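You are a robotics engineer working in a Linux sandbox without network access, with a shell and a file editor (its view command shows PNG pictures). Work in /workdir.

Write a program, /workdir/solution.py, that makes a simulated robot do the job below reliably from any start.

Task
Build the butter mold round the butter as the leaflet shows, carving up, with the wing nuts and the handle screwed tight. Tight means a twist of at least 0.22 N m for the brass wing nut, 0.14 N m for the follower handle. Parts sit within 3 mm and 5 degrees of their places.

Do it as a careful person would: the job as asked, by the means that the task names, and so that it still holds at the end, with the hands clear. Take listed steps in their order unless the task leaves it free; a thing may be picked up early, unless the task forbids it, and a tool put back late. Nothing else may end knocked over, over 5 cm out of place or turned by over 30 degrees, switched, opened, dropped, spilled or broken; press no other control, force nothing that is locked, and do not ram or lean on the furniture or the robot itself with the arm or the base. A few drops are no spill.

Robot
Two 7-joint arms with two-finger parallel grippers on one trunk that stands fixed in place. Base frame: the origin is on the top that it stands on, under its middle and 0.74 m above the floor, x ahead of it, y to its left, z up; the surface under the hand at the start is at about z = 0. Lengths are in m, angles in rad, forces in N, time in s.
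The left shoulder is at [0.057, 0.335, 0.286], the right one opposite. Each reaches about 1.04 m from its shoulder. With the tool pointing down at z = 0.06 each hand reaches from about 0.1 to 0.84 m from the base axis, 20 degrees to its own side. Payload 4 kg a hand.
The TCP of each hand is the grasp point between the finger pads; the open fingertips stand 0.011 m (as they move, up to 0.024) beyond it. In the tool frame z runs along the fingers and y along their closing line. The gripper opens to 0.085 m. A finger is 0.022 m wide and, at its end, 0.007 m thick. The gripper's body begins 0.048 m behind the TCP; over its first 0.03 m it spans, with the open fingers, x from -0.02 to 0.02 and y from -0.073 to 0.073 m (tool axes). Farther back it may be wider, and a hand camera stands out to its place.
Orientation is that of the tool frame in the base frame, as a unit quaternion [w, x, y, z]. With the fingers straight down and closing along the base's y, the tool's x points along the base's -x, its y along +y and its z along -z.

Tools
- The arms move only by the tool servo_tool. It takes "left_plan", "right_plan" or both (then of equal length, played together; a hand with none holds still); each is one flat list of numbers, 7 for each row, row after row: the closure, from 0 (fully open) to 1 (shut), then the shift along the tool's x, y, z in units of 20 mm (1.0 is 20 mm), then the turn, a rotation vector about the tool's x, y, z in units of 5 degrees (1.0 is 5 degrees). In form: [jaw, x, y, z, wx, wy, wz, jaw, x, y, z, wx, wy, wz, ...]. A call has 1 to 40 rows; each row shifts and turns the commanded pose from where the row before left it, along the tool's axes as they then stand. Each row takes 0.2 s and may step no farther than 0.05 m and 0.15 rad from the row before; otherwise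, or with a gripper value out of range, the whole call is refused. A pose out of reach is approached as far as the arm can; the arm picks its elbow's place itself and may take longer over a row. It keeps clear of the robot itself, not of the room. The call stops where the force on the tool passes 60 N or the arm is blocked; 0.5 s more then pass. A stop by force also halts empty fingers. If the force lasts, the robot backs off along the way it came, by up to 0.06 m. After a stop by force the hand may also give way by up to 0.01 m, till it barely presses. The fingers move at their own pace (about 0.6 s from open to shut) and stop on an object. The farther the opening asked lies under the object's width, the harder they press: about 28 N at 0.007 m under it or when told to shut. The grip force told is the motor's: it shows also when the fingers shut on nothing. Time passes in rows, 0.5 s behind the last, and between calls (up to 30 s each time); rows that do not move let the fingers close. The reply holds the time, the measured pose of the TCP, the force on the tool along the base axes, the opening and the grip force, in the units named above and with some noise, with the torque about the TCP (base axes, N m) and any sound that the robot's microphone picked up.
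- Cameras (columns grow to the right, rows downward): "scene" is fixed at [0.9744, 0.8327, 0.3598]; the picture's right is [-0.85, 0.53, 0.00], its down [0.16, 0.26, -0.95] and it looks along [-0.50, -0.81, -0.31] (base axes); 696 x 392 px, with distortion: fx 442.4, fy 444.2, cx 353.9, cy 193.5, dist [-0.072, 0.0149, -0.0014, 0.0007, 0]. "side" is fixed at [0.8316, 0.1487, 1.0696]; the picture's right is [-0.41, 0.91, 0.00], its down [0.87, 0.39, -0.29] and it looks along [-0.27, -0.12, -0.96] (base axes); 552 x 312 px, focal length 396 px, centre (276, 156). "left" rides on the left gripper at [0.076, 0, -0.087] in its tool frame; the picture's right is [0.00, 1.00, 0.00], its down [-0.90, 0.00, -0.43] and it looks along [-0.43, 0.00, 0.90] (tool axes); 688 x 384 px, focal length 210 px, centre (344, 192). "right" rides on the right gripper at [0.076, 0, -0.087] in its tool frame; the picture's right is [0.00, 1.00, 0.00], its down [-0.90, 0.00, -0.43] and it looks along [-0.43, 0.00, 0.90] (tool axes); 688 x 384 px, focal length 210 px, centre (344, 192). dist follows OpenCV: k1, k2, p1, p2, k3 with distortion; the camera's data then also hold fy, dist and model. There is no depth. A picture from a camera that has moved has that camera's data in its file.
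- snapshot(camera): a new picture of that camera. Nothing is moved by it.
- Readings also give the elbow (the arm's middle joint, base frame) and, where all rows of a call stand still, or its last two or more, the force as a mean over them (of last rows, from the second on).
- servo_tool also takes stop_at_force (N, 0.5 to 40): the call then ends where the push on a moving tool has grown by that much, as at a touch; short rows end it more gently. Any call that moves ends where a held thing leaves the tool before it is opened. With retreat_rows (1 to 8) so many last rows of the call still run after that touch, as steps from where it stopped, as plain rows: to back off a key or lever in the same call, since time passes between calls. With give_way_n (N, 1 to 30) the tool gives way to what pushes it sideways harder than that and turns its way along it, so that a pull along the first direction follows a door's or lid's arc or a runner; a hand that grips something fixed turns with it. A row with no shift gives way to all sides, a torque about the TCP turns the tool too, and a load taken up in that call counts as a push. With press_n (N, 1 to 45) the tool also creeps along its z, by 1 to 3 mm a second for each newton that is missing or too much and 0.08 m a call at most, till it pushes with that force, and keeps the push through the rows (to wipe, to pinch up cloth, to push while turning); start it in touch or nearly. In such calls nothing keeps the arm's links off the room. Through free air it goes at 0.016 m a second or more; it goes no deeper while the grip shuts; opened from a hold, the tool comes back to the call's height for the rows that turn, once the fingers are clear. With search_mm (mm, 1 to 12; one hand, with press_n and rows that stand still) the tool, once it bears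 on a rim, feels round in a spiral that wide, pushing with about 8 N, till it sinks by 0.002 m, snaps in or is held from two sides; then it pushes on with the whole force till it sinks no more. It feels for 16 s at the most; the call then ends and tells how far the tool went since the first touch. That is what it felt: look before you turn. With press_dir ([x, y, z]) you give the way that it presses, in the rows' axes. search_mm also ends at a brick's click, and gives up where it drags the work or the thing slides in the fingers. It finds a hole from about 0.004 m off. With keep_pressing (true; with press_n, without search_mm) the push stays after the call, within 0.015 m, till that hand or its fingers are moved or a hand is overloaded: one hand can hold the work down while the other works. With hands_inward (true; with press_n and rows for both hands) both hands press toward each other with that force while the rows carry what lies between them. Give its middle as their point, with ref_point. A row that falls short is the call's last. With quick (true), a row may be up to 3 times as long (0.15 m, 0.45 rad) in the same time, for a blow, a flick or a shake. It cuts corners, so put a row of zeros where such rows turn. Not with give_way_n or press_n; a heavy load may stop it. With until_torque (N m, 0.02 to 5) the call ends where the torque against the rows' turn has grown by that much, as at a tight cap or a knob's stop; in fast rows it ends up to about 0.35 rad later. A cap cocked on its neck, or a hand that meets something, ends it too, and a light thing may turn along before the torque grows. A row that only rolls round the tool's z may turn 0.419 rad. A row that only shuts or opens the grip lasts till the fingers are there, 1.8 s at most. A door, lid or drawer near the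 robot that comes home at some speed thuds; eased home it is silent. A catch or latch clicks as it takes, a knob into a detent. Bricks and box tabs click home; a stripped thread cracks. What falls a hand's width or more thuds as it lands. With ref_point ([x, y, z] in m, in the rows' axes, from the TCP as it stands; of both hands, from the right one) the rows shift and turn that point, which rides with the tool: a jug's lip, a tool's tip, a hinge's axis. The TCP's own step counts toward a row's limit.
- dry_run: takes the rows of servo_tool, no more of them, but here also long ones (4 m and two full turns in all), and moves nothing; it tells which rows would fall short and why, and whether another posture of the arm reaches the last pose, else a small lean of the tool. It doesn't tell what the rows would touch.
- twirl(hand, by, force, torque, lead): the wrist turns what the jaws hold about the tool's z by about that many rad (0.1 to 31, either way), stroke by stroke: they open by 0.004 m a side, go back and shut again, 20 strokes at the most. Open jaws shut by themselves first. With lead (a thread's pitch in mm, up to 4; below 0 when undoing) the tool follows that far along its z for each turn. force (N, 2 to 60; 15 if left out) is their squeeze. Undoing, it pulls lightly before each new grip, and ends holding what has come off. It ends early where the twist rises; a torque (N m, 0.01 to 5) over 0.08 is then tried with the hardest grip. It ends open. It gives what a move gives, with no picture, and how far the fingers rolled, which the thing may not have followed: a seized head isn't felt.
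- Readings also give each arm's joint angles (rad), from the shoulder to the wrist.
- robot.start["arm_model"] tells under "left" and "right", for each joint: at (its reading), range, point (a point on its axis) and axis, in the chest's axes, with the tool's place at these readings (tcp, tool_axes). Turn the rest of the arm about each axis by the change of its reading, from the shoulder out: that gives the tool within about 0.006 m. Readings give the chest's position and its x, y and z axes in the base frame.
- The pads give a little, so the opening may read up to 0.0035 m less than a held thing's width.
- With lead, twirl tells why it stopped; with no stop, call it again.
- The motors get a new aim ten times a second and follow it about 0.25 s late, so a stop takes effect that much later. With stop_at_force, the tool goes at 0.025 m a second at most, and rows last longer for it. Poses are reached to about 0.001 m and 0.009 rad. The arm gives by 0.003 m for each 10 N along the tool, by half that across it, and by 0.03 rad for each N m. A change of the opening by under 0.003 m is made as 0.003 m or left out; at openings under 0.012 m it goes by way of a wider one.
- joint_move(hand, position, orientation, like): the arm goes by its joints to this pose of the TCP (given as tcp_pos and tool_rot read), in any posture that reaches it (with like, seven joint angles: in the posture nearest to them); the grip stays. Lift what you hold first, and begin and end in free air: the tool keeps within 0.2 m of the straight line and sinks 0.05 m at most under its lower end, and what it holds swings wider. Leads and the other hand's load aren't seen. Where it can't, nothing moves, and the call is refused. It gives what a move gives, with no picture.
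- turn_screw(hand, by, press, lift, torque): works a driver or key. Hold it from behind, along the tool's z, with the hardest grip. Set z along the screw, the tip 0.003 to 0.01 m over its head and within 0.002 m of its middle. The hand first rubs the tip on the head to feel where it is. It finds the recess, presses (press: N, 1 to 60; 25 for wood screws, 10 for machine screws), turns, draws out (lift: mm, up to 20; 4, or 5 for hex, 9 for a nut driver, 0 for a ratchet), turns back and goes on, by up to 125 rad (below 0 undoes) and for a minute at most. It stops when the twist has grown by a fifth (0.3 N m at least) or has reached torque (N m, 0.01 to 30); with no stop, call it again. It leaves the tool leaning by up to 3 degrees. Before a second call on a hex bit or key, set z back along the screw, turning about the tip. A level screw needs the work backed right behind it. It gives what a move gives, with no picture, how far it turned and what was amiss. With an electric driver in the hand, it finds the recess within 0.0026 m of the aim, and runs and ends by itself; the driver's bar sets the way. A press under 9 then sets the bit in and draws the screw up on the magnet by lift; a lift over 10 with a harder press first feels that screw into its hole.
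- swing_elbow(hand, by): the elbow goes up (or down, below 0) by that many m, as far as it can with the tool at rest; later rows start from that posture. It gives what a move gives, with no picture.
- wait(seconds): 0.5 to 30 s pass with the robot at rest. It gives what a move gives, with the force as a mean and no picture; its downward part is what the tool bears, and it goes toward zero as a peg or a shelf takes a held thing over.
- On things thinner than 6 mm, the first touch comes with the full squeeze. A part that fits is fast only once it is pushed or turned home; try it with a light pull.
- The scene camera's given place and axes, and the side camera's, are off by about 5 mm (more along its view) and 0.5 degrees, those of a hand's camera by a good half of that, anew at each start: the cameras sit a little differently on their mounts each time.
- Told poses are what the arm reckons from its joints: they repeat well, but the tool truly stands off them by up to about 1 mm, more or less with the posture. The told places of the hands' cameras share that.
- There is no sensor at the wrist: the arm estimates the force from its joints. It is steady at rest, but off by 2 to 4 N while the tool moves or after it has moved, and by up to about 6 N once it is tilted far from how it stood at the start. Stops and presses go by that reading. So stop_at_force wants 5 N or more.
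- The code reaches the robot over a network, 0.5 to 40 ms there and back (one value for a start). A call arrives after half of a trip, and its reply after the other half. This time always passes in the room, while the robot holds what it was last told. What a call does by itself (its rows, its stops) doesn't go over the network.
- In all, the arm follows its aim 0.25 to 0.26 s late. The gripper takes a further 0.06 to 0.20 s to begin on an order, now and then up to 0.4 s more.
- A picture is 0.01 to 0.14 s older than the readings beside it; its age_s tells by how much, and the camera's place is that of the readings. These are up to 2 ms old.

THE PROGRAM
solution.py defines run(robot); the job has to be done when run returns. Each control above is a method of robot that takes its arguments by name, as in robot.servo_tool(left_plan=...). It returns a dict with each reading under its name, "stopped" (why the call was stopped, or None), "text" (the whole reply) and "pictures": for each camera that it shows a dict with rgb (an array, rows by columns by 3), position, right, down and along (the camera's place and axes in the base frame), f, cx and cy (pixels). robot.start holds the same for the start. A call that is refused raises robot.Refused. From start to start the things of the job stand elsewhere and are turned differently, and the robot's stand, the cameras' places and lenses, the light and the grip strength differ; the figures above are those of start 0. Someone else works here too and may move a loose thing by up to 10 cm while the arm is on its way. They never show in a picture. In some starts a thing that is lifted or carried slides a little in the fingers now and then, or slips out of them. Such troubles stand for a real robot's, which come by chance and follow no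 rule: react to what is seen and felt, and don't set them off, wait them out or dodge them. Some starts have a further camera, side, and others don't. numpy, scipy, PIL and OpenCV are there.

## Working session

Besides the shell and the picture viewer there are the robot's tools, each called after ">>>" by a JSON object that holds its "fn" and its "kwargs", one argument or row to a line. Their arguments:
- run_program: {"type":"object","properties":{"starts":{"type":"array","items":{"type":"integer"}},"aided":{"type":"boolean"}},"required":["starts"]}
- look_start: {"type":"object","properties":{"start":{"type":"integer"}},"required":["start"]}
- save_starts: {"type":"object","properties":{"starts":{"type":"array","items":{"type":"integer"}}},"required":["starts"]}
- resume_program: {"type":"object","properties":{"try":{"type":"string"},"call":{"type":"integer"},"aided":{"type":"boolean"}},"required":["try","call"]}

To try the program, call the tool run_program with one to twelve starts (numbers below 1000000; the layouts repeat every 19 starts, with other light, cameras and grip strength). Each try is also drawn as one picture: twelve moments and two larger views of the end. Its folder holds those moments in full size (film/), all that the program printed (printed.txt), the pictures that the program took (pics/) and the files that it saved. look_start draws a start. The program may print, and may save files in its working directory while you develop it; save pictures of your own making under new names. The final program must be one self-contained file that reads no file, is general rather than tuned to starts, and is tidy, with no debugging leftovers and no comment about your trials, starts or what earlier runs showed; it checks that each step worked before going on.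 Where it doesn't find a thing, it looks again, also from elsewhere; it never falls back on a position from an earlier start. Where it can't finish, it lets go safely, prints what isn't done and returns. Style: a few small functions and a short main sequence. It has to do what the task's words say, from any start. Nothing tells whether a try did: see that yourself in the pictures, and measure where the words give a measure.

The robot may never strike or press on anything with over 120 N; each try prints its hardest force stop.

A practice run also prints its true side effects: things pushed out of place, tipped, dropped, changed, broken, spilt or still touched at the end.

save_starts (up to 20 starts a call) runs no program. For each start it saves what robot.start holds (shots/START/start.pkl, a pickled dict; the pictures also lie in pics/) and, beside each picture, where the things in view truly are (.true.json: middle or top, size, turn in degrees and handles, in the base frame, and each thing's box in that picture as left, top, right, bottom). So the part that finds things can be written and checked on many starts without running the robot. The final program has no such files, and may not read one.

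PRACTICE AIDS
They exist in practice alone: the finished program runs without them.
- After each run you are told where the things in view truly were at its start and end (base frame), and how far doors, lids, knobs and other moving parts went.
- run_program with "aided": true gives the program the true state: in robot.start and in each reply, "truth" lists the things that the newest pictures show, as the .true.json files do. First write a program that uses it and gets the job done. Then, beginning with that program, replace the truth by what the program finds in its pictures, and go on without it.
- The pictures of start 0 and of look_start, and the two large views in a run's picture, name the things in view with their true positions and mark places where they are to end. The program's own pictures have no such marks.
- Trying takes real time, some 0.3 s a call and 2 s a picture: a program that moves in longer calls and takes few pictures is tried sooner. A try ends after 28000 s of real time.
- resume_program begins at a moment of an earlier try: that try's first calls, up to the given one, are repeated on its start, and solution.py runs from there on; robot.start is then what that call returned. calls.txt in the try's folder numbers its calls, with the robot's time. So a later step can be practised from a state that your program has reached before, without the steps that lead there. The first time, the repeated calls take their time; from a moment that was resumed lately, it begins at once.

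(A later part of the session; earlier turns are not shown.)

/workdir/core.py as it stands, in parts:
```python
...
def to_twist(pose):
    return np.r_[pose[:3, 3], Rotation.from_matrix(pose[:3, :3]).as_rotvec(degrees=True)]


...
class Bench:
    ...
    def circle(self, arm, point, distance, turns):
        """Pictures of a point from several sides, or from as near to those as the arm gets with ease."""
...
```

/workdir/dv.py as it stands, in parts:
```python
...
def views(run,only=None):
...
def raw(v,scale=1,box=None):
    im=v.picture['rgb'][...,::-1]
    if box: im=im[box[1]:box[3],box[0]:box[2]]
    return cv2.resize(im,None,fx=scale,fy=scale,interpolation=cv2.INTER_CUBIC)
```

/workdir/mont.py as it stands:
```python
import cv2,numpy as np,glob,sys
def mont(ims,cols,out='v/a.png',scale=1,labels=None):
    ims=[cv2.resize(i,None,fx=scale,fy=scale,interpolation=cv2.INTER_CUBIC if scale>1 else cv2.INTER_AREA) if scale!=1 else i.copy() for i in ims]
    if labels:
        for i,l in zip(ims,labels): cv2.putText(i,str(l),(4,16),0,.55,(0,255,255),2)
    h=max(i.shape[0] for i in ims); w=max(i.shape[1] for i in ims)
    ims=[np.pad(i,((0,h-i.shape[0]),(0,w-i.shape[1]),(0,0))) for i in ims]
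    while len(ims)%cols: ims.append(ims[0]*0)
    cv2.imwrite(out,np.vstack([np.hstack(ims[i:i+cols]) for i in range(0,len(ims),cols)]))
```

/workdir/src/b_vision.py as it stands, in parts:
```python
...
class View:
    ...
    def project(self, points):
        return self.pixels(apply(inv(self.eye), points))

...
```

```bash
cd /workdir && cat src/e_steps.py
```

```text
# ---------------------------------------------------------------- picking up

LYING = frame(roll=90)


class Grip:
    """A way to hold a part: the width between the pads, the fingertips' pose in the part's frame,
    whether they have to feel for the floor first, and how much it falls short of a firm hold."""

    def __init__(self, width, tips, off_floor=False, weakness=0):
        self.width, self.open, self.off_floor, self.weakness = width, min(width + 12, WIDE_OPEN), off_floor, weakness
        self.pose = tips @ frame(z=-finger_reach(width))


@functools.cache
def grips(kind):
    """The ways to hold an upright part from above, the better ones first."""
    width, tip_height, yaw, offsets = {
        "plate": (56, 3, 0, (25, -25, 35, -35)),
        "butter": (52, 30, 0, (0, 12, -12, 24, -24)),
        "side board": (12, 73, 0, (0,)),
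        "end board": (65, 58, 90, (0,)),
        "yoke": (18, 19, 0, (0,)),
        "wing nut": (4.2, 11, 0, (0,)),
        "follower": (56, 8, 0, (0,)),
        "handle": (32, 31, 0, (0,)),
    }[kind]
    turns = range(0, 360, 30) if kind == "handle" else (0, 180)
    return [Grip(width, tool_at(x, 0, tip_height, yaw + turn)) for x in offsets for turn in turns]


def ease(bench, arm, thing, pose, grip):
    """How much room the hand has round a part at a pose, less the arm's strain and the grip's failures."""
    tool = raised(pose @ grip.pose, 5 * grip.off_floor)
    room = min(bench.clearance(hand_shape(round(opening)), tool, thing) for opening in (grip.width, grip.open))
    return min(room, 4) - 4 * arm.strain(tool) - 2 * bench.failed_grips.count(grip) - grip.weakness


def best(options, merit):
    """The option with the most merit; of equal ones the first."""
    merits = np.array([merit(option) for option in options])
    log("best", len(merits), merits.max(), np.argmax(merits - .01 * np.arange(len(merits))))
    return options[np.argmax(merits - .01 * np.arange(len(merits)))]


def grasp_frame(thing):
    """The part's pose; a round one that lies is taken as rolled till its x is level, as the pads will roll it."""
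    if thing.upright or thing.kind in BLOCKS:
        return thing.pose
    axis = thing.pose[:3, 2]
    rise = np.degrees(np.arcsin(axis[2])) if thing.kind == "handle" else 0
    return frame(*thing.pose[:3, 3], heading(axis) + 90, roll=90 - rise)


def pinch(arm, width):
    """A light hold, taken anew if the thing has given way under it."""
    for squeeze in (2.8, 3.7, 4.6):
        arm.work_fingers(width + 3.5)
        arm.work_fingers(width - squeeze)
        arm.work_fingers(width - squeeze)
        log("pinch", arm.opening, arm.read("finger_force"))
        if arm.read("finger_force") > 3:
            return


def close_on(arm, thing, grip, tool):
    """Grips a part whose grip lies at that tool pose; the pads centre it between them."""
    if thing.kind == "butter":
        pinch(arm, grip.width)
    else:
        arm.work_fingers(grip.width - 8)
    off = to_twist(inv(arm.tool) @ tool) * (1, 0, not grip.off_floor, 0, 1, 0)
    arm.held, arm.grip, arm.in_hand = thing, grip, from_twist(off) @ inv(grip.pose)
    log("width", arm.opening, arm.read("finger_force"))


def edge_over(arm, tool, grip):
    """Over a part that barely fits, one finger goes down first and nudges it against its pad."""
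    tip = tool @ frame(y=grip.open / 2, z=finger_reach(grip.width))
    poses = [tip @ frame(0, y, z, roll=8) @ inv(tip) @ tool for y, z in [(3, -20), (3, -2), (-2.5, -2)]]
    arm.feel_to(*poses)
    return tool @ frame(y=-2.2)


def pick(bench, arm, thing, grip):
    """Looks at the part once more from just above, takes it and lifts it."""
    def backed(tool, distance):
        return tool @ frame(z=-distance) if thing.upright or thing.kind in BLOCKS else raised(tool, distance)

    arm.set_opening(max(grip.open, 50))
    view = bench.look_from(arm, backed(grasp_frame(thing) @ grip.pose, 45))
    was = thing.pose
    rocking = .1 if thing.kind in BLOCKS else 1
    score = refit([thing], [view], bench.things, freedom(thing) * (.1, .1, .1, rocking, rocking, .15), frame(*thing.middle))
    log("pick", thing.kind, to_twist(thing.pose), to_twist(inv(was) @ thing.pose), score)
    if score < .35:
        bench.not_there(thing)
        raise Trouble(f"the {thing.kind} is not where it was")
    tool = grasp_frame(thing) @ grip.pose
    start = backed(tool, 45)
    arm.set_opening(grip.open)
    arm.move(raised(start, arm.aim[2, 3] - start[2, 3]))
    if grip.open < grip.width + 4:
        tool = edge_over(arm, tool, grip)
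        gap = arm.feel_to(tool)
    else:
        gap = arm.feel_to(start, backed(tool, 20), raised(tool, -12 * grip.off_floor)) - 12 * grip.off_floor
    log("pick gap", gap, to_twist(inv(tool) @ arm.tool))
    bench.failed_grips.append(grip)
    if gap > 3 + 2.5 * grip.off_floor:
        raise Trouble(f"the fingers met something at the {thing.kind}")
    if grip.off_floor:
        tool = arm.tool
        arm.move(raised(tool, 1.5))
    close_on(arm, thing, grip, tool)
    arm.origin = thing.pose
    if not arm.gripping:
        bench.blanks.append(thing.pose)
        raise Trouble(f"the fingers did not close on the {thing.kind}")
    bench.failed_grips.pop()
    arm.move(raised(arm.aim, 40))


def refit_held(bench, arm, view):
    """Measures how the part sits in the fingers, where it may have slid or tipped."""
    slides = [frame(x, 0, z, pitch=pitch) for x, z, pitch in [(4, 0, 0), (-4, 0, 0), (0, 6, 0), (0, 0, 6), (0, 0, -6)]]
    axes = view.tool @ frame(z=finger_reach(arm.opening) - 5)
    was = arm.in_hand
    score = refit([arm.held], [view], bench.things, (1, .15, 1, .05, .5, .1), axes, slides, .15)
    arm.in_hand = inv(view.tool) @ arm.held.pose
    log("held", to_twist(inv(axes) @ view.tool @ arm.in_hand @ inv(was) @ inv(view.tool) @ axes), score, arm.opening)


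def let_go(arm, opening):
    """Opens the fingers and draws them back along themselves and up."""
    arm.work_fingers(opening)
    if arm.held:
        arm.held.pose, arm.held = arm.tool @ arm.in_hand, None
    back = arm.aim @ frame(z=-25)
    arm.move(back, raised(back, 35))


# ---------------------------------------------------------------- standing up a part that lies

def lying_tips(along, depth, yaw, tilt=0):
    return inv(LYING) @ tool_at(0, -along, 0, yaw, tilt) @ frame(z=depth)


@functools.cache
def raising_grips(kind):
    """Grips from which the hand, by tilting back, can stand the part up; each with the lean left at setting down."""
    if kind == "wing nut":
        return [(Grip(36, inv(LYING) @ tool_at(0, -along, -8, 90, tilt) @ frame(x=-11), off_floor=True), 30 - tilt)
                for tilt, along in [(10, 18), (10, 22), (7, 25)]]
    return [(Grip(32, lying_tips(37, depth, 90, tilt)), lean)
            for depth in (8, 5) for tilt, lean in [(35, 0), (28, 2), (20, 5), (12, 8)]]


@functools.cache
def shifting_grips(kind):
    """Grips from straight above on a part that lies: across it, or from end to end."""
    across, lengthwise = {
        "wing nut": ([(36, along, 8) for along in (14, 21, 8, 24)], [(19, 9.5, 5)]),
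        "handle": ([(32, 37, 7), (32, 46, 7), (32, 37, 4), (26, 6, 6), (26, -2, 6)], [(53, 26.5, 7), (53, 26.5, 4)]),
    }[kind]
    ways = [*itertools.product(lengthwise, (0, 180), (0, 6, -6)), *itertools.product(across, (90, 270), (0,))]
    return [Grip(width, lying_tips(along, depth, yaw) @ frame(x), off_floor=depth == 8) for (width, along, depth), yaw, x in ways]


def bare_place(bench, arm, attitudes, taker):
    """A place clear of the mold and of clutter, within the taker's reach, to set down what the arm holds."""
    middle = (560, 180 * arm.sign) if taker is arm else (480, bench.base.middle[1] + 160 * arm.sign)
    view = bench.look_from(arm, tool_at(middle[0] - 20, middle[1], max(200, bench.headroom + arm.lowest(DOWN)), 180, -10))
    view.clear *= view.free_of([arm.held])
    overhang = arm.held.shape.high[0] - 9 if arm.held.shape.high[0] > 30 else 0
    ways = []
    for x, y, attitude in itertools.product(range(-100, 101, 20), range(160, -161, -20), attitudes):
        spot = middle[0] + x, middle[1] + y * arm.sign
        place = frame(*spot, bench.floor((*spot, 0)))
        feet = [apply(place, along * attitude[:3, 0]) for along in {-overhang, 0, overhang}]
        if taker.reaches(place) and bench.base.shape.distance(apply(inv(bench.base.pose), feet)).min() > 90 - overhang:
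            mess = max(2 * clutter(view, foot, 12) + clutter(view, foot, 24) + clutter(view, foot, 36) for foot in feet)
            ways.append((mess + (place[2, 3] < TRAY_FLOOR), place @ attitude))
    ways.sort(key=lambda way: way[0] + arm.strain(way[1] @ arm.grip.pose))
    mess, place = best(ways[:40], lambda way: ease(bench, arm, arm.held, raised(way[1], 5), arm.grip) - 4 * way[0])
    log("set down at", mess, to_twist(place), tool_numbers(place @ arm.grip.pose), arm.posture(place @ arm.grip.pose))
    return place


def stand_up(bench, thing):
    """Stands up a nut or the handle; where the hand has no room for that, lays it on a bare spot first."""
    arm, lying = bench.arm_for(thing), grasp_frame(thing)
    ways = raising_grips(thing.kind)
    if thing.kind == "wing nut" and thing.pose[2, 2] < -.3:  # It rests on its wings, and first has to lie on its hub.
        ways = [(ways[-1][0], ways[-1][1] + 35)]
    grip, lean = best(ways, lambda way: ease(bench, arm, thing, lying, way[0]) - way[1] / 40)
    attitudes = [frame(yaw=90 - turn * arm.sign, roll=lean) for turn in (105, 90, 120)]
    if ease(bench, arm, thing, lying, grip) < 1:
        grip = best(shifting_grips(thing.kind), lambda grip: ease(bench, arm, thing, lying, grip))
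        attitudes = [frame(yaw=turn * arm.sign - heading(lying[:, 2])) @ frame(*-lying[:3, 3]) @ lying for turn in (45, 15, 75)]
    attitudes = [raised(attitude, -apply(attitude, thing.shape.points)[:, 2].min()) for attitude in attitudes]
    pick(bench, arm, thing, grip)
    set_down(bench, arm, bare_place(bench, arm, attitudes, arm))


def set_down(bench, arm, place):
    down = place @ inv(arm.in_hand)
    arm.travel(raised(down, 20), bench.headroom)
    gap = arm.feel_to(raised(down, -5))
    log("down gap", gap - 5, arm.read("joint angles"), arm.read("elbow"))
    let_go(arm, arm.grip.open + 2)


def set_upright(bench, arm, taker):
    set_down(bench, arm, bare_place(bench, arm, [frame(yaw=yaw) for yaw in range(0, 360, 45)], taker))


def pass_on(bench, thing, taker):
    """Sets a part down where the other arm can take it."""
    arm = bench.other(taker)
    pick(bench, arm, thing, best(grips(thing.kind), lambda grip: ease(bench, arm, thing, thing.pose, grip)))
    set_upright(bench, arm, taker)


# ---------------------------------------------------------------- turning a part that has fallen

@functools.cache
def all_round_grips(kind):
    """Grips on a part's block from every side, straight or slanted."""
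    height, half_sizes = BLOCKS[kind]
    ways = []
    for turn in Rotation.create_group("O").as_rotvec(degrees=True):
        axes = from_twist(np.r_[0, 0, height, turn])
        along, across, deep = abs(half_sizes @ axes[:3, :3]).round(1)
        offsets = np.unique(np.linspace(-1, 1, 5) * np.clip(along - 14, 0, 45))
        for x, slant in itertools.product(offsets, (0, 25, -25, 45, -45)):
            if 2 * across < WIDE_OPEN - (10 if slant else 1):
                depth = min(2 * deep - 3 - 11 * abs(np.sin(np.radians(slant))), 18)
                tips = axes @ frame(x, 0, depth - deep, pitch=slant)
                ways.append(Grip(2 * across, tips, weakness=(abs(x) + abs(slant)) / 45))
    return [grip for grip in ways
            if hand_shape(round(grip.width + 4)).distance(apply(inv(grip.pose), SHAPES[kind].points)).min() > 1.5]


def meeting(giver, give, take):
    """The part's pose in the air at which both hands reach it from above, each from its own side."""
    up, side = -unit(give.pose[:3, 2] + take.pose[:3, 2]), unit(take.pose[:3, 2] - give.pose[:3, 2]) * giver.sign
    pose = frame(*MEETING_POINT)
    pose[:3, :3] = np.cross(side, up), side, up
    return pose @ frame(*-(give.pose[:3, 3] + take.pose[:3, 3]) / 2)


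MEETING_POINT = 520, 0, 300


def meeting_ease(bench, giver, give, take):
    """How much room the hands have between them, less the arms' strain."""
    pose = meeting(giver, give, take)
    room = hand_shape(round(take.open)).distance(apply(inv(take.pose) @ give.pose, hand_shape(round(give.open)).points)).min()
    return min(room - 18, 0) - 4 * giver.strain(pose @ give.pose) - 4 * bench.other(giver).strain(pose @ take.pose) - take.weakness


def hand_over(bench, giver, take):
    """The other hand takes the held part over in the air."""
    taker, thing = bench.other(giver), giver.held
    pose = meeting(giver, giver.grip, take)
    giver.travel(pose @ inv(giver.in_hand), bench.headroom)
    refit_held(bench, giver, giver.look())
    tool = thing.pose @ take.pose
    try:
        taker.set_opening(take.open)
        taker.travel(tool @ frame(z=-170), bench.headroom)
        taker.move(tool @ frame(z=-45))
        taker.feel_to(tool, force=10)
        close_on(taker, thing, take, tool)
        taker.origin = frame(560, 180 * taker.sign, TRAY_FLOOR)
    finally:
        free = giver if taker.gripping else taker
        free.held = None
        free.work_fingers((giver.grip if free is giver else take).open)
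        free.move(free.aim @ frame(z=-170))
        bench.withdraw(free)
    if free is taker:
        raise Trouble(f"the other hand did not get the {thing.kind}")
    refit_held(bench, taker, taker.look())


def turn_upright(bench, thing):
    """Takes a part as it lies and sets it upright on a bare spot; by the other hand, if this one is not on its top."""
    arm = bench.arm_for(thing)
    on_top = [grip for grip in all_round_grips(thing.kind) if grip.pose[2, 2] < -.7]
    merits = {grip: ease(bench, arm, thing, thing.pose, grip)
              for grip in all_round_grips(thing.kind) if (thing.pose @ grip.pose)[2, 2] < -.6}
    ways = [(give, take) for give in sorted(merits, key=merits.get)[-24:] for take in on_top
            if take is give or -.8 < give.pose[:3, 2] @ take.pose[:3, 2] < .7]
    if not ways:
        raise Trouble(f"the {thing.kind} cannot be taken as it lies")
    give, take = best(ways, lambda way: merits[way[0]] + (0 if way[0] is way[1] else meeting_ease(bench, arm, *way) - 2))
    log("turn", merits[give], give.width, tool_numbers(give.pose), take.width, tool_numbers(take.pose), tool_numbers(thing.pose @ give.pose))
    pick(bench, arm, thing, give)
    if take is not give:
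        hand_over(bench, arm, take)
        arm = bench.other(arm)
    set_upright(bench, arm, arm)


def fetch(bench, kind, seat):
    """A loose part of that kind, seen standing upright, and an arm that reaches both it and its seat."""
    for _ in range(8):
        thing = bench.find(kind)
        near = bench.arm_for(thing)
        arm = max((near, bench.other(near)), key=lambda arm: arm.reaches(seat))
        handy = max(ease(bench, near, thing, thing.pose, grip) for grip in grips(kind)) > -3
        log("fetch", kind, max(ease(bench, near, thing, thing.pose, grip) for grip in grips(kind)))
        if kind in BLOCKS and not (thing.upright and handy):
            turn_upright(bench, thing)
        elif not thing.upright:
            stand_up(bench, thing)
        elif arm is near or arm.reaches(thing.pose):
            return thing, arm
        else:
            pass_on(bench, thing, arm)
    raise Trouble(f"the {kind} does not stay upright")


# ---------------------------------------------------------------- screwing

Thread = collections.namedtuple("Thread", "lead torque stiffness push")
FREE_RUN = 4.4


def twist_so_far(readings, stiffness):
    """The twist that best explains noisy (angle, torque) readings: none up to some angle, then rising steadily."""
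    angles, torques = np.transpose(readings)
    ramps = stiffness * np.maximum(angles - angles[-1] + np.arange(100)[:, None], 0)
    return ramps[(torques - ramps).var(1).argmin(), -1]


def screw_tight(arm, thread):
    """Turns by steps that shrink as the twist rises, with a new hold each half turn; false if it does not come tight.

    The torque reads true only just after a turn and is off anew each time, so small steps take a run-up and
    several readings have to agree. The push keeps the mold from turning along.
    """
    start, angle, twists, readings = arm.aim, 0, [0], [(-99, 0)] * 3

    def turned_to(angle, back, push=0.):
        return start @ frame(z=push + thread.lead * angle / 360, yaw=angle - back)

    for back in range(0, 3600, 180):
        arm.work_fingers(0)
        if arm.opening < 2:
            raise Trouble(f"the {arm.held.kind} came off its stud")
        while angle - back < (240 if twists[-1] > .12 else 170):
            step = np.clip(.7 * thread.torque - twists[-1], .01, .14) / thread.stiffness
            if thread.lead * angle / 360 < FREE_RUN:
                step = 90
            push = thread.push if twists[-1] > .1 else 2
            way = (0, step - 8, step) if step < 8 else np.linspace(0, step, int(step / 23) + 2)
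            arm.play([turned_to(angle + more, back, push) for more in way])
            angle += step
            readings.append((angle, arm.read("torque")[2]))
            twists.append(twist_so_far(readings, thread.stiffness))
            log("   at", angle, readings[-1][1], twists[-1], arm.opening, arm.read("force"), to_twist(inv(turned_to(angle, back)) @ arm.tool))
            if min(twists[-5:]) > thread.torque:
                return True
        arm.set_opening(50)
        arm.play([turned_to(angle, back + more) for more in (0, *np.linspace(0, 180, 9))])
        arm.aim = raised(arm.aim, .7 * (arm.tool[2, 3] - arm.aim[2, 3]))
    return False


# ---------------------------------------------------------------- adding a part to the mold

class Step(typing.NamedTuple):
    """A part's seat on its holder, and heights above that: where the part enters, is surely in, and is lowered to."""
    kind: str
    seat: np.ndarray
    entry: float
    inside: float = 3
    stop: float = -2
    thread: Thread = None
    holder: str = "base"


NUT_THREAD = Thread(lead=1, torque=.31, stiffness=.0062, push=4)
HANDLE_THREAD = Thread(lead=2, torque=.23, stiffness=.009, push=2)
LEAFLET = [
    Step("plate", frame(z=30), 7),
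    Step("butter", frame(z=42), 6),
    Step("side board", frame(0, -35, 16), 14, 11.3, 8.5),
    Step("side board", frame(0, 35, 16, 180), 14, 11.3, 8.5),
    Step("end board", frame(66.7, 0, 30, 90), 70, 18, 14),
    Step("end board", frame(-66.7, 0, 30, 90), 70, 18, 14),
    Step("yoke", frame(STUD_X, 0, 84, 90), 24),
    Step("yoke", frame(-STUD_X, 0, 84, 90), 24),
    Step("wing nut", frame(STUD_X, 0, 116), 8, 6.9, 3.2, NUT_THREAD),
    Step("wing nut", frame(-STUD_X, 0, 116), 8, 6.9, 3.2, NUT_THREAD),
    Step("follower", frame(z=94), 6),
    Step("handle", frame(z=16), 10, 8.9, 5.2, HANDLE_THREAD, "follower"),
]


def seat_of(bench, step):
    return bench.built(step.holder)[0].pose @ step.seat


def plan(bench, arm, thing, step):
    """The grip, and the step with its seat turned, that suit the hand at both ends."""
    seat = seat_of(bench, step)
    if step.thread:
        grip = best(grips(thing.kind), lambda grip: ease(bench, arm, thing, thing.pose, grip))
        turn = arm.posture(seat @ grip.pose)[3] + 110
    else:
        turns = (0,) if thing.kind == "side board" else (0, 180)
        grip, turn = best(list(itertools.product(grips(thing.kind), turns)),
                          lambda way: ease(bench, arm, thing, thing.pose, way[0])
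                          + ease(bench, arm, thing, seat @ frame(z=max(0, step.stop), yaw=way[1]), way[0]))
    return grip, step._replace(seat=step.seat @ frame(yaw=turn))


def measure(bench, arm):
    """Measures the held part and the mold in one picture; false if the mold is not there."""
    view = arm.look()
    if not arm.gripping:
        raise Trouble(f"the {arm.held.kind} slipped out")
    refit_held(bench, arm, view)
    return bench.mold_agrees([view])


def hover(bench, arm, step):
    """Brings the held part to just over its seat."""
    for _ in range(3):
        over = raised(seat_of(bench, step), step.entry + 12) @ inv(arm.in_hand)
        height = max(0, bench.headroom + arm.lowest(over) - over[2, 3])
        arm.travel(raised(over, height), bench.headroom)
        if not measure(bench, arm):
            bench.find_mold(arm)
            continue
        over = raised(seat_of(bench, step), step.entry + 12) @ inv(arm.in_hand)
        if height < 20 or arm.feel_to(raised(over, height), over) < 3 and measure(bench, arm):
            return
    raise Trouble(f"the way to the {step.kind}'s seat is not clear")


def lower(arm, seat, step):
    """Lowers the held part into a seat, feeling for the way in if it lands on an edge; false if it stays stuck."""
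    tool = seat @ inv(arm.in_hand)
    bottom = (seat @ arm.grip.pose)[2, 3] + step.stop
    arm.settle(raised(tool, step.entry + 3), apply(seat, (0, 0, step.entry + 3)))
    for attempt in range(3):
        arm.feel_to(raised(arm.aim, min(0, bottom - arm.tool[2, 3])), force=TOUCH + 3 * attempt)
        height = arm.tool[2, 3] - max(tool[2, 3], bottom - step.stop)
        log("lowered", height, arm.tool[2, 3] - bottom, arm.read("force"))
        if not arm.gripping:
            raise Trouble(f"the {arm.held.kind} slipped out")
        if height < step.inside:
            return True
        if height > step.entry - 1.5 and step.kind != "side board":  # Its fingers would follow it into the butter.
            arm.play([arm.aim] * 2, press_n=8, search_mm=3)
            arm.rest()
            log("searched", to_twist(inv(tool) @ arm.tool))
            if step.thread:
                return True
    return False


def put_in(bench, arm, step):
    """Carries the held part into its seat. If it slips out right over that, the hand follows it down."""
    try:
        for _ in range(3):
            hover(bench, arm, step)
            if lower(arm, seat_of(bench, step), step):
                return
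        raise Trouble(f"the {step.kind} does not go in")
    except Trouble:
        tool = raised(seat_of(bench, step), step.inside) @ arm.grip.pose
        if arm.gripping or np.linalg.norm((arm.tool - tool)[:2, 3]) > 10:
            raise
        log("slipped over the seat")
        arm.work_fingers(arm.grip.open)
        arm.feel_to(raised(tool, 0 if step.thread else step.entry))


def sits(bench, thing, views):
    """Whether the pictures show the part within 3 mm and 5 degrees of its seat."""
    step, seat = thing.step, seat_of(bench, thing.step)
    if step.thread:
        seat = seat @ frame(yaw=heading(inv(seat) @ thing.pose[:, 0]))
    thing.pose = seat
    nudges, play = [frame(x) for x in (0, 3, -3)], 1
    if step.kind == "end board":  # It has play in its slots, and may even leave one of them.
        nudges, play = nudges + [frame(x, y, yaw=-1.9 * y * np.sign(x)) for x in (4, -4) for y in (2.5, -2.5)], 4
    score = refit([thing], views, bench.things, (play, 1, .15, .1, .1, 1), seat, nudges)
    off = to_twist(inv(seat) @ thing.pose)
    log("sits", thing.kind, off, score)
    return score > .3 and np.linalg.norm(off[:3]) < 3 and np.linalg.norm(off[3:5 if step.thread else 6]) < 5


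def pressed_home(bench, arm, board, shove=False):
    """Presses on a board's top, and can shove it into line by that; true if the top is as low as it should be."""
    seat, opening = seat_of(bench, board.step), 34 * (board.kind == "end board")
    spot = apply(bench.base.pose, board.step.seat[:3, 3] * (.865, 1, 0))  # Clear of the yoke.
    yaw = tool_numbers(arm.aim)[3]
    top = tool_at(*spot[:2], WALL_TOP + finger_reach(opening), yaw + wrap(heading(bench.base.pose[:, 0]) - yaw, 180))
    x, y, _, _, _, turn = to_twist(inv(seat) @ board.pose) * shove
    offs = frame(x, y, yaw=turn), frame(x, -y / 2, yaw=-turn / 4), frame(-1.6 * np.sign(x))  # The pads lag behind.
    start, *shoves = (seat @ off @ inv(seat) @ top for off in offs)
    arm.work_fingers(opening)
    arm.travel(raised(start, 50), bench.headroom)
    gap = arm.feel_to(raised(start, 18), raised(start, -4)) - 4
    log("pressed", gap, x, y, turn)
    if shove:
        arm.move(*(raised(pose, gap - 2.5) for pose in (start, *shoves)))
    arm.move(raised(arm.aim, 10))
    let_go(arm, 50)
    board.pose = raised(seat, gap)
    return gap < 2.5


def seated(bench, arm, thing):
    """Checks a part that was just let go, looking again from round about if in doubt."""
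    for again in (False, True):
        views = bench.circle(arm, thing.middle, 230, (-90, 0, 90)) if again else [arm.look()]
        if bench.mold_agrees(views) and sits(bench, thing, views):
            if thing.kind not in ONE_SIDED or any(top_shows(view, thing) for view in views):
                return True
    return False


def centred(bench, arm, board):
    """Checks a board; an end board that stands to one side is shoved back to the middle."""
    for shoves_left in (3, 2, 1, 0):
        in_place = seated(bench, arm, board)
        off = np.linalg.norm((inv(seat_of(bench, board.step)) @ board.pose)[:2, 3])
        if board.kind == "side board" or not 1.4 < off < 8 or not shoves_left:
            return in_place
        pressed_home(bench, arm, board, shove=True)


def centre_end_boards(bench):
    """They wander in their slots while the nuts are turned."""
    for board in bench.built("end board"):
        over = tool_at(*board.middle[:2], 185, heading(board.middle - bench.base.middle))
        arm = min(bench.arms, key=lambda arm: arm.strain(over))
        with contextlib.suppress(Trouble):
            bench.withdraw(bench.other(arm))
            arm.set_opening(50)
            arm.travel(over, bench.headroom)
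            centred(bench, arm, board)


def add_part(bench, step):
    thing, arm = fetch(bench, step.kind, seat_of(bench, step))
    grip, step = plan(bench, arm, thing, step)
    thing.step = step
    pick(bench, arm, thing, grip)
    put_in(bench, arm, step)
    arm.origin = None
    tight = step.thread and screw_tight(arm, step.thread)
    if "board" in step.kind:
        arm.work_fingers(grip.width + 1.5)
    let_go(arm, 50 if step.thread else grip.open)
    if "board" in step.kind:  # It slides the last of its way by itself.
        in_place = pressed_home(bench, arm, thing) and centred(bench, arm, thing)
    else:
        in_place = seated(bench, arm, thing)
    if not (in_place or tight):
        bench.forget(thing)
        raise Trouble(f"the {step.kind} is not in its seat")
    if step.thread and not tight:
        bench.faults.append(f"the {step.kind} does not come tight")
    if step.kind in ("plate", "side board"):
        thing.pose = seat_of(bench, step)
    bench.loose.remove(thing)
    bench.mold.append(thing)


def free_hands(bench):
    """Puts back what a hand still holds, unless that is in its seat, and lifts the hands."""
    for arm in bench.arms:
        with contextlib.suppress(Trouble):
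            if arm.held and not arm.gripping:
                arm.held.pose = arm.tool @ arm.in_hand
                bench.forget(arm.held)
            elif arm.held and arm.origin is not None:
                arm.travel(raised(arm.origin, 30) @ inv(arm.in_hand), bench.headroom)
                lower(arm, arm.origin, Step(arm.held.kind, arm.origin, 15))
        with contextlib.suppress(Trouble):
            if arm.held or arm.aim[2, 3] < bench.headroom:
                let_go(arm, max(arm.opening, arm.grip.open if arm.grip else 0))


def do(bench, step):
    bench.failed_grips.clear()
    if step.kind == "follower":
        centre_end_boards(bench)
    for _ in range(8):
        try:
            return add_part(bench, step)
        except Trouble as trouble:
            print(f"Setback: {trouble}.")
            log("SETBACK", trouble)
            free_hands(bench)
    raise Trouble(f"the {step.kind} could not be added")


def inspect(bench):
    """A last look round the finished mold; the plate and the butter are hidden in it."""
    views = bench.circle(bench.arms[0], apply(bench.base.pose, (0, 0, 80)), 230, (-110, -40, 40, 110))
    bench.mold_agrees(views)
    bench.faults += [f"a {thing.kind} is not seen in its seat" for thing in bench.mold[3:] if not sits(bench, thing, views)]


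def run(robot):
    bench, to_do = Bench(robot), list(LEAFLET)
    try:
        bench.set_up()
        while to_do:
            do(bench, to_do[0])
            to_do.pop(0)
        inspect(bench)
    except Trouble as trouble:
        bench.faults += [str(trouble)] + [f"no {step.kind} added" for step in to_do]
    free_hands(bench)
    for arm in bench.arms:
        with contextlib.suppress(Trouble):
            bench.withdraw(arm)
    print("Not done: " + "; ".join(bench.faults) + "." if bench.faults else "The mold is built and screwed tight.")
```

```bash
cd /workdir && python build.py && wc solution.py && cat build.py mk.py dev.py lr.py ends.py && ls runs | tail -8
```

```text
1729 lines
 1729 10028 81306 solution.py
import glob,sys,re
parts=sorted(glob.glob('src/[a-z]_*.py'))
s='\n\n'.join(open(p).read().rstrip()+'\n' for p in parts)
open('core.py','w').write(s+'\n\nVERBOSE=[False]\ndef log(*a):\n    if VERBOSE[0]: print(*[round(float(x), 2) if isinstance(x, (float, np.floating)) else x for x in a])\n')
extras=sys.argv[1:]
if not extras: s=re.sub(r'(?m)^ *log\(.*\n','',s)
for extra in extras: s+='\n\n'+open(extra).read()
open('solution.py','w').write(s)
print(len(s.splitlines()),'lines')
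"""mk.py [run step] [LAST=n] [extra.py]: dev build; with run+step embeds that state for resume_program."""
import sys,subprocess,base64,zlib,pickle
args=sys.argv[1:];extra=[a for a in args if a.endswith('.py')];sets=[a for a in args if '=' in a];pos=[a for a in args if a not in extra+sets]
subprocess.run([sys.executable,'build.py','dev.py']+extra)
with open('solution.py','a') as f:
    for s in sets: f.write('\n'+s+'\n')
    if pos:
        raw=open(f'runs/{pos[0]}/state{pos[1]}.pkl','rb').read()
        f.write('\nRESUME=%r\n'%base64.b64encode(zlib.compress(raw)));print('resume at call',pickle.loads(raw)[1]['n'])
import py_compile;py_compile.compile('solution.py',doraise=True)
# ---------------------------------------------------------------- DEV ONLY
import pickle, base64, traceback, zlib
np.set_printoptions(precision=2, suppress=True, linewidth=220)
_N = [0, 0]; _VIEWS = []; _B = [None]; _T = [None]
def log(*a):
    with open("log.txt", "a") as f:
        print(_N[0], '%d' % _N[1], *[round(float(x), 2) if isinstance(x, (float, np.floating)) else x for x in a], file=f)
class _Robot:
    def __init__(s, r): s.r = r; s.start = r.start; s.Refused = r.Refused
    def __getattr__(s, name):
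        def f(**k):
            out = getattr(s.r, name)(**k); _N[0] += 1; _N[1] = out.get('t', _N[1])
            side = k.get("hand") or ("left" if "left_plan" in k else "right" if "right_plan" in k else None)
            with open("calls.log", "a") as fh:
                print(_N[0], name, {a: (len(b) // 7 if "plan" in a else b) for a, b in k.items()}, file=fh, end=" ")
                if side and side + "_tcp_pos" in out:
                    print("p", np.array(out[side + "_tcp_pos"]) * 1000, "F", out[side + "_force"], "T", out[side + "_torque"], "w", round(out[side + "_grip_width"] * 1000, 1), out[side + "_finger_force"],
                          "q7", out[side + "_joint angles"][6], "STOP " + str(out["stopped"]) if out["stopped"] else "", file=fh, end="")
                print(file=fh)
            if name == "snapshot": _T[0] = out.get("truth")
            with open("texts.log", "a") as fh: print("==", _N[0], name, "\n", out.get("text"), file=fh)
            return out
        return f
def _flat(t):
    return dict(vars(t)) | dict(step=t.step and (*t.step[:5], t.step[5] and tuple(t.step[5]), t.step[6]))
def _state(b):
    return dict(n=_N[0], arms=[{k: v for k, v in vars(a).items() if k not in ("robot", "reading", "held", "grip")} | {"held": b.things.index(a.held) if a.held else None} for a in b.arms],
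                loose=[_flat(t) for t in b.loose], mold=[_flat(t) for t in b.mold], rest={k: v for k, v in vars(b).items() if k not in ("arms", "loose", "mold", "failed_grips", "lost", "in_work")})
def _thing(d):
    t = Thing(d["kind"], d["pose"]); vars(t).update(d); t.step = d.get("step") and Step(*d["step"][:5], d["step"][5] and Thread(*d["step"][5]), d["step"][6]); return t
def _restore(b, st):
    b.loose, b.mold = [list(map(_thing, st[k])) for k in ("loose", "mold")]; vars(b).update(st["rest"]); _N[0] = st["n"]
    for a, d in zip(b.arms, st["arms"]):
        vars(a).update(d); a.held = None if d["held"] is None else b.things[d["held"]]
_look = Arm.look
def _logged_look(self):
    v = _look(self)
    pic = dict(v.picture); pic["rgb"] = cv2.imencode(".png", pic["rgb"])[1]
    with open("views.pkl", "ab") as f: pickle.dump(dict(n=_N[0], side=self.side, picture=pic, tool=v.tool, opening=self.opening, state=_state(_B[0]), truth=_T[0]), f)
    return v
Arm.look = _logged_look
RESUME = None
def run(robot):
    robot = _Robot(robot)
    if "pictures" not in robot.start or "left" not in robot.start["pictures"] or RESUME:
        robot.start = dict(robot.start); robot.start["pictures"] = {s: dict(position=np.zeros(3), right=[1, 0, 0], down=[0, 1, 0], along=[0, 0, 1]) for s in ("left", "right")}
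        if "left_tcp_pos" not in robot.start: robot.start.update({k: v for k, v in robot.r.wait(seconds=.5).items() if k != "pictures"}); extra = 1
        else: extra = 0
    bench = _B[0] = Bench(robot); first = 0
    if RESUME:
        first, st = pickle.loads(zlib.decompress(base64.b64decode(RESUME))); _restore(bench, st); _N[0] += extra
    STEPS = [lambda b: b.set_up()] + [lambda b, s=s: do(b, s) for s in LEAFLET] + [inspect]
    if "SCRIPT" in globals(): STEPS = STEPS[:1] + [lambda b, k=k: SCRIPT(b, k) for k in range(8)]
    try:
        for i in range(first, min(len(STEPS), LAST)):
            log("STEP", i); pickle.dump((i, _state(bench)), open(f"state{i}.pkl", "wb"))
            STEPS[i](bench)
        log("STEP", i + 1); pickle.dump((i + 1, _state(bench)), open(f"state{i + 1}.pkl", "wb"))
    except Exception as e:
        log(traceback.format_exc()); print("FAILED", repr(e))
    if LAST > 12:
        free_hands(bench)
        for arm in bench.arms: bench.withdraw(arm)
    print(bench.faults)
LAST = 99
"""lr.py RUN: recovery log, only the finds of the dropped kind"""
import sys,re
kind='xx';run=sys.argv[1];a=int(sys.argv[2]) if sys.argv[2:] else 52;b=int(sys.argv[3]) if sys.argv[3:] else 1e9;on=False
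for l in open(f'runs/{run}/log.txt'):
    m=re.match(r'(\d+) (\d+) +(.*)',l)
    if not m or not a<=int(m[1])<=b: continue
    t=re.sub(r' +',' ',m[3]).replace('[ ','[').replace('np.float64','');t=re.sub(r'(\d\d)\.\d+',r'\1',t)
    if t.startswith('DROPPED'): kind=' '.join(t.split()[1:3]).split(' fly')[0].split(' flip')[0].split(' roll')[0];on=True
    if t.startswith('STEP'): on=False
    if re.match('TR |FREE|press |GAVE|Trace',t) or on and not re.match('trials|top |best|mold|fetch',t) and (not t.startswith('found') or kind in t): print(m[1],t[:150])
"""ends.py runs: end boards' sideways offset (mold frame) at the start of steps 7, 9, 10, 11 and the end"""
import pickle,sys,numpy as np,re
from core import *
for run in sys.argv[1:]:
    steps={int(l.split()[3]):int(l.split()[0]) for l in open(f'runs/{run}/log.txt') if re.match(r'\d+ \d+ STEP',l)}
    if 11 not in steps: continue
    T={}
    with open(f'runs/{run}/views.pkl','rb') as f:
        while True:
            try: e=pickle.load(f)
            except EOFError: break
            T[e['n']]=e['truth']
    out=run[4:]+' '
    for s in (7,9,10,11,max(steps)):
        tr=T[max(n for n in T if n<=steps[s])]
        b=[t for t in tr if t['name']=='mold base'][0]
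        side=[np.array(t['centre'])*1000 for t in tr if t['name'] in('side board','mold base','yoke') and t['centre'][2]>.055 ]
        Bp=frame(*np.array(b['centre'][:2])*1000,0,b['yaw'])
        e=sorted(apply(inv(Bp),np.array(t['centre'])*1000)[:2].round(1).tolist() for t in tr if t['name']=='end board')
        out+=' | '+' '.join('%4.1f'%p[1] for p in e)+' b%d,%d,%d'%(b['centre'][0]*1000%100,b['centre'][1]*1000%100,b['yaw']%10)
    print(out)
036_start129
036_start141
036_start157
036_start158
037_start129
037_start141
037_start157
037_start158
```

```bash
cd /workdir && ls runs/037_start157 | head; grep -n "" runs/037_start157/calls.txt | sed -n 108,120p | cut -c1-260; python lr.py 037_start157 105 120 | cut -c1-300
```

```text
calls.log
calls.txt
film
film.png
log.txt
pics
printed.txt
solution.py
state0.pkl
state1.pkl
108:108 245.6 s servo_tool
109:109 249.1 s servo_tool
110:110 250.1 s wait
111:111 250.2 s snapshot
112:112 253.0 s servo_tool
113:113 254.1 s wait
114:114 254.1 s snapshot
115:115 259.2 s servo_tool
116:116 261.7 s servo_tool
117:117 262.6 s servo_tool
118:118 263.8 s servo_tool
119:119 264.8 s servo_tool
120:120 265.7 s servo_tool
```

```bash
cd /workdir && awk '$1>=108 && $1<=117' runs/037_start157/log.txt | cut -c1-330; awk '/^== 114 /,/^== 117 /' runs/037_start157/texts.log | cut -c1-420; echo; awk '$1>=236 && $1<=240' runs/037_start129/log.txt | cut -c1-330; awk '/^== 238 /,/^== 239 /' runs/037_start129/texts.log | cut -c1-420
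```

```text
111 250       trials [0.67 0.69 0.62 0.71 0.72 0.65]
111 250 held [ 0.71 -0.07  0.85 -0.    0.02 -0.04] 0.67 11.9
114 254 best 40 -1.53 0
114 254 set down at 1.13 [540. 320.   4.   0.   0.   0.] [495.  320.   94.2 180.    0.    0. ] (array([286.81, 327.13, 638.65]), np.float64(105.33372467045552), np.float64(41.55981993490245), np.float64(-1.961417667770335))
115 259 SETBACK the left arm fell short
== 114 snapshot 
 taken
== 115 servo_tool 
 t: 259.2
left_tcp_pos: [0.4976, 0.3209, 0.1245]
left_tool_rot: [0.003, 1.0, 0.003, 0.006]
left_force: [-0.4, 2.6, 20.5]
left_torque: [-0.34, 0.27, -0.02]
left_grip_width: 0.0119
left_finger_force: 30.0
left_joint angles: [0.145, 0.517, 0.188, 1.826, -0.138, 0.799, 0.108]
left_elbow: [0.2668, 0.3052, 0.651]
right_tcp_pos: [0.4787, -0.4503, 0.2518]
right_tool_rot: [0.001, 0.941, 0.34, 0.001]
right_force: [0.3, 0.0, 0.2]
right_torque: [-0.07, -0.03, -0.05]
right_grip_width: 0.0853
right_finger_force: 0.0
right_joint angles: [-0.62, 0.394, -0.482, 1.599, 0.195, 1.192, 0.791]
right_elbow: [0.1859, -0.427, 0.676]
left joints allow a turn about the tool's z of: [4.189, -4.014]
chest position: [-0.0002, -0.0, 0.2856]
chest axes: [[1.0, 0.0, 0.0003], [0.0, 1.0, 0.0002], [-0.0003, -0.0002, 1.0]]
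== 116 servo_tool 
 t: 261.7
left_tcp_pos: [0.5121, 0.1776, 0.1258]
left_tool_rot: [0.001, 1.0, -0.001, -0.001]
left_force: [-3.2, 2.5, 20.2]
left_torque: [-0.3, 0.41, 0.19]
left_grip_width: 0.0119
left_finger_force: 29.9
left_joint angles: [0.429, 0.592, 0.166, 1.672, -0.124, 0.888, -0.209]
left_elbow: [0.2771, 0.2371, 0.634]
right_tcp_pos: [0.4787, -0.4502, 0.2519]
right_tool_rot: [0.001, 0.941, 0.34, 0.001]
right_force: [0.3, -0.1, 0.2]
right_torque: [-0.11, -0.04, -0.02]
right_grip_width: 0.0853
right_finger_force: 0.0
right_joint angles: [-0.62, 0.394, -0.482, 1.599, 0.195, 1.192, 0.791]
right_elbow: [0.1859, -0.427, 0.676]
left joints allow a turn about the tool's z of: [4.363, -3.665]
chest position: [-0.0002, -0.0, 0.2856]
chest axes: [[1.0, 0.0, 0.0004], [0.0, 1.0, 0.0001], [-0.0004, -0.0001, 1.0]]
== 117 servo_tool 

237 595 best 40 -1.93 0
237 595 set down at 1.36 [480. 340.   4.   0.   0. 135.] [464.09 355.91  94.2  135.    -0.     0.  ] (array([269.02, 345.89, 649.55]), np.float64(111.25002819119453), np.float64(38.46669080208763), np.float64(47.940374228120184))
238 600 SETBACK the left arm fell short
== 238 servo_tool 
 t: 600.8
left_tcp_pos: [0.4667, 0.3546, 0.1213]
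left_tool_rot: [0.001, 0.922, -0.388, 0.006]
left_force: [3.1, -4.7, 13.5]
left_torque: [0.13, 0.19, 0.03]
left_grip_width: 0.012
left_finger_force: 20.1
left_joint angles: [-0.55, 0.579, -0.693, 1.908, 0.49, 0.819, 0.393]
left_elbow: [0.2501, 0.4537, 0.6401]
right_tcp_pos: [0.4794, -0.4498, 0.2494]
right_tool_rot: [0.002, 0.94, 0.341, 0.002]
right_force: [0.4, 0.9, 0.4]
right_torque: [-0.2, 0.22, -0.09]
right_grip_width: 0.0852
right_finger_force: 0.1
right_joint angles: [-0.621, 0.396, -0.485, 1.606, 0.197, 1.183, 0.791]
right_elbow: [0.1861, -0.4281, 0.6749]
left joints allow a turn about the tool's z of: [3.316, -5.061]
chest position: [-0.0001, -0.0, 0.2859]
chest axes: [[1.0, 0.0, 0.0002], [0.0, 1.0, 0.0002], [-0.0002, -0.0002, 1.0]]
== 239 servo_tool 
```

```bash
cd /workdir && cat dv.py | head -40; grep -n "def clutter" -A16 src/b_vision.py; cat > /tmp/t.py <<'E'
from dv import *
vs=views('037_start157',only=[114])+views('037_start129',only=[237])
print(type(vs),type(vs[0]))
E
OMP_NUM_THREADS=1 timeout 100 python - < /tmp/t.py
```

```text
import pickle,cv2,numpy as np
from core import *
from mont import mont
from ds import draw
np.set_printoptions(precision=2,suppress=True,linewidth=200)
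class Cam: pass
def thing(d):
    t=Thing(d['kind'],d['pose']);vars(t).update(d);return t
def views(run,only=None):
    out={}
    with open(f'runs/{run}/views.pkl','rb') as f:
        while True:
            try: e=pickle.load(f)
            except EOFError: break
            if only is not None and e["n"] not in only: continue
            st=e['state'];c=Cam();vars(c).update(st['arms'][e['side']=='right'])
            pic=e['picture'];pic['rgb']=cv2.imdecode(pic['rgb'],1)
            v=View(pic,e['tool'],e['opening'],c);v.mold=[thing(d) for d in st['mold']];v.loose=[thing(d) for d in st['loose']];v.things=v.mold+v.loose
            v.held=None if c.held is None else v.things[c.held];v.side=e['side'];v.n=e['n'];v.truth=e.get('truth');v.opening=e['opening'];out[e['n']]=v
    return out
def raw(v,scale=1,box=None):
    im=v.picture['rgb'][...,::-1]
    if box: im=im[box[1]:box[3],box[0]:box[2]]
    return cv2.resize(im,None,fx=scale,fy=scale,interpolation=cv2.INTER_CUBIC)
502:def clutter(view, point, reach):
503-    """From 0 where a plain surface shows round a point, to 1 where there are edges or it is hidden."""
504-    steps = np.arange(-reach, reach + 1, 2.)
505-    pixels = view.project(point + np.stack(np.meshgrid(steps, steps, [0.]), -1)[:, :, 0])
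506-    colours = sample(view.rgb, pixels)
507-    sharpest = max(np.linalg.norm(np.diff(colours, axis=axis), axis=-1).max() for axis in (0, 1))
508-    return max(ramp(sharpest, 15, 60), 1 - sample(view.clear, pixels).min())Traceback (most recent call last):
  File "<stdin>", line 2, in <module>
TypeError: unsupported operand type(s) for +: 'dict' and 'dict'
```

```bash
cd /workdir && cat > /tmp/t.py <<'E'
from dv import *
out=[]
for run,n,p in [('037_start157',114,(540,320,4)),('037_start129',237,(480,340,4))]:
    v=views(run,only=[n])[n]
    im=raw(v,1.5).copy()
    u=v.project(np.array([p],float))[0]*1.5
    cv2.circle(im,tuple(int(a) for a in u),8,(0,0,255),2)
    out.append(im)
    for t in v.things: print(t.kind,to_twist(t.pose)[:3])
    print([(t['name'],np.round(np.array(t.get('centre',[0,0,0]))*1000)) for t in v.truth if t.get('centre',[0,0])[1]>.2])
cv2.imwrite('v/a.png',np.vstack(out))
E
OMP_NUM_THREADS=1 timeout 100 python - < /tmp/t.py
```

```text
base [467.57 -60.29  -0.12]
tray [534.94 229.85  -1.96]
tray [ 534.82 -346.66   -2.48]
plate [434.98 175.72  12.28]
handle [593.7  297.51  16.62]
yoke [480.11 343.35   2.33]
side board [ 424.97 -349.04    2.78]
butter [ 624.72 -349.52    3.94]
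follower [529.79 175.38  11.76]
end board [ 539.87 -289.57    3.94]
end board [ 539.66 -409.55    4.03]
wing nut [630.42 146.16   3.61]
yoke [573.05 391.09   2.07]
wing nut [630.19 215.42   3.9 ]
side board [600.21 179.83 147.36]
[('yoke', array([480., 343.,  18.])), ('yoke', array([573., 391.,  18.])), ('brass wing nut', array([630., 215.,  14.])), ('follower handle', array([599., 271.,  19.])), ('enamel tray', array([535., 230.,   8.]))]
base [467.64  30.89  -0.13]
tray [485.5  329.34  -1.79]
tray [ 485.17 -250.48   -1.82]
butter [ 574.98 -310.65    3.8 ]
yoke [424.81 432.72   3.55]
plate [384.56 275.15  10.41]
side board [ 374.64 -250.33    3.07]
yoke [424.91 382.38   3.07]
end board [ 489.98 -190.42    3.19]
end board [ 490.03 -310.7     2.93]
wing nut [570.92 355.84  11.4 ]
wing nut [580.02 244.5    3.44]
handle [491.97 518.5   12.94]
follower [620.94 -21.49  -0.14]
side board [581.23 180.66 145.9 ]
[('carved plate', array([384., 275.,  18.])), ('yoke', array([425., 382.,  20.])), ('yoke', array([425., 432.,  20.])), ('brass wing nut', array([580., 245.,  14.])), ('brass wing nut', array([581., 353.,  11.])), ('follower handle', array([514., 505.,  15.])), ('enamel tray', array([485., 330.,   8.]))]
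```

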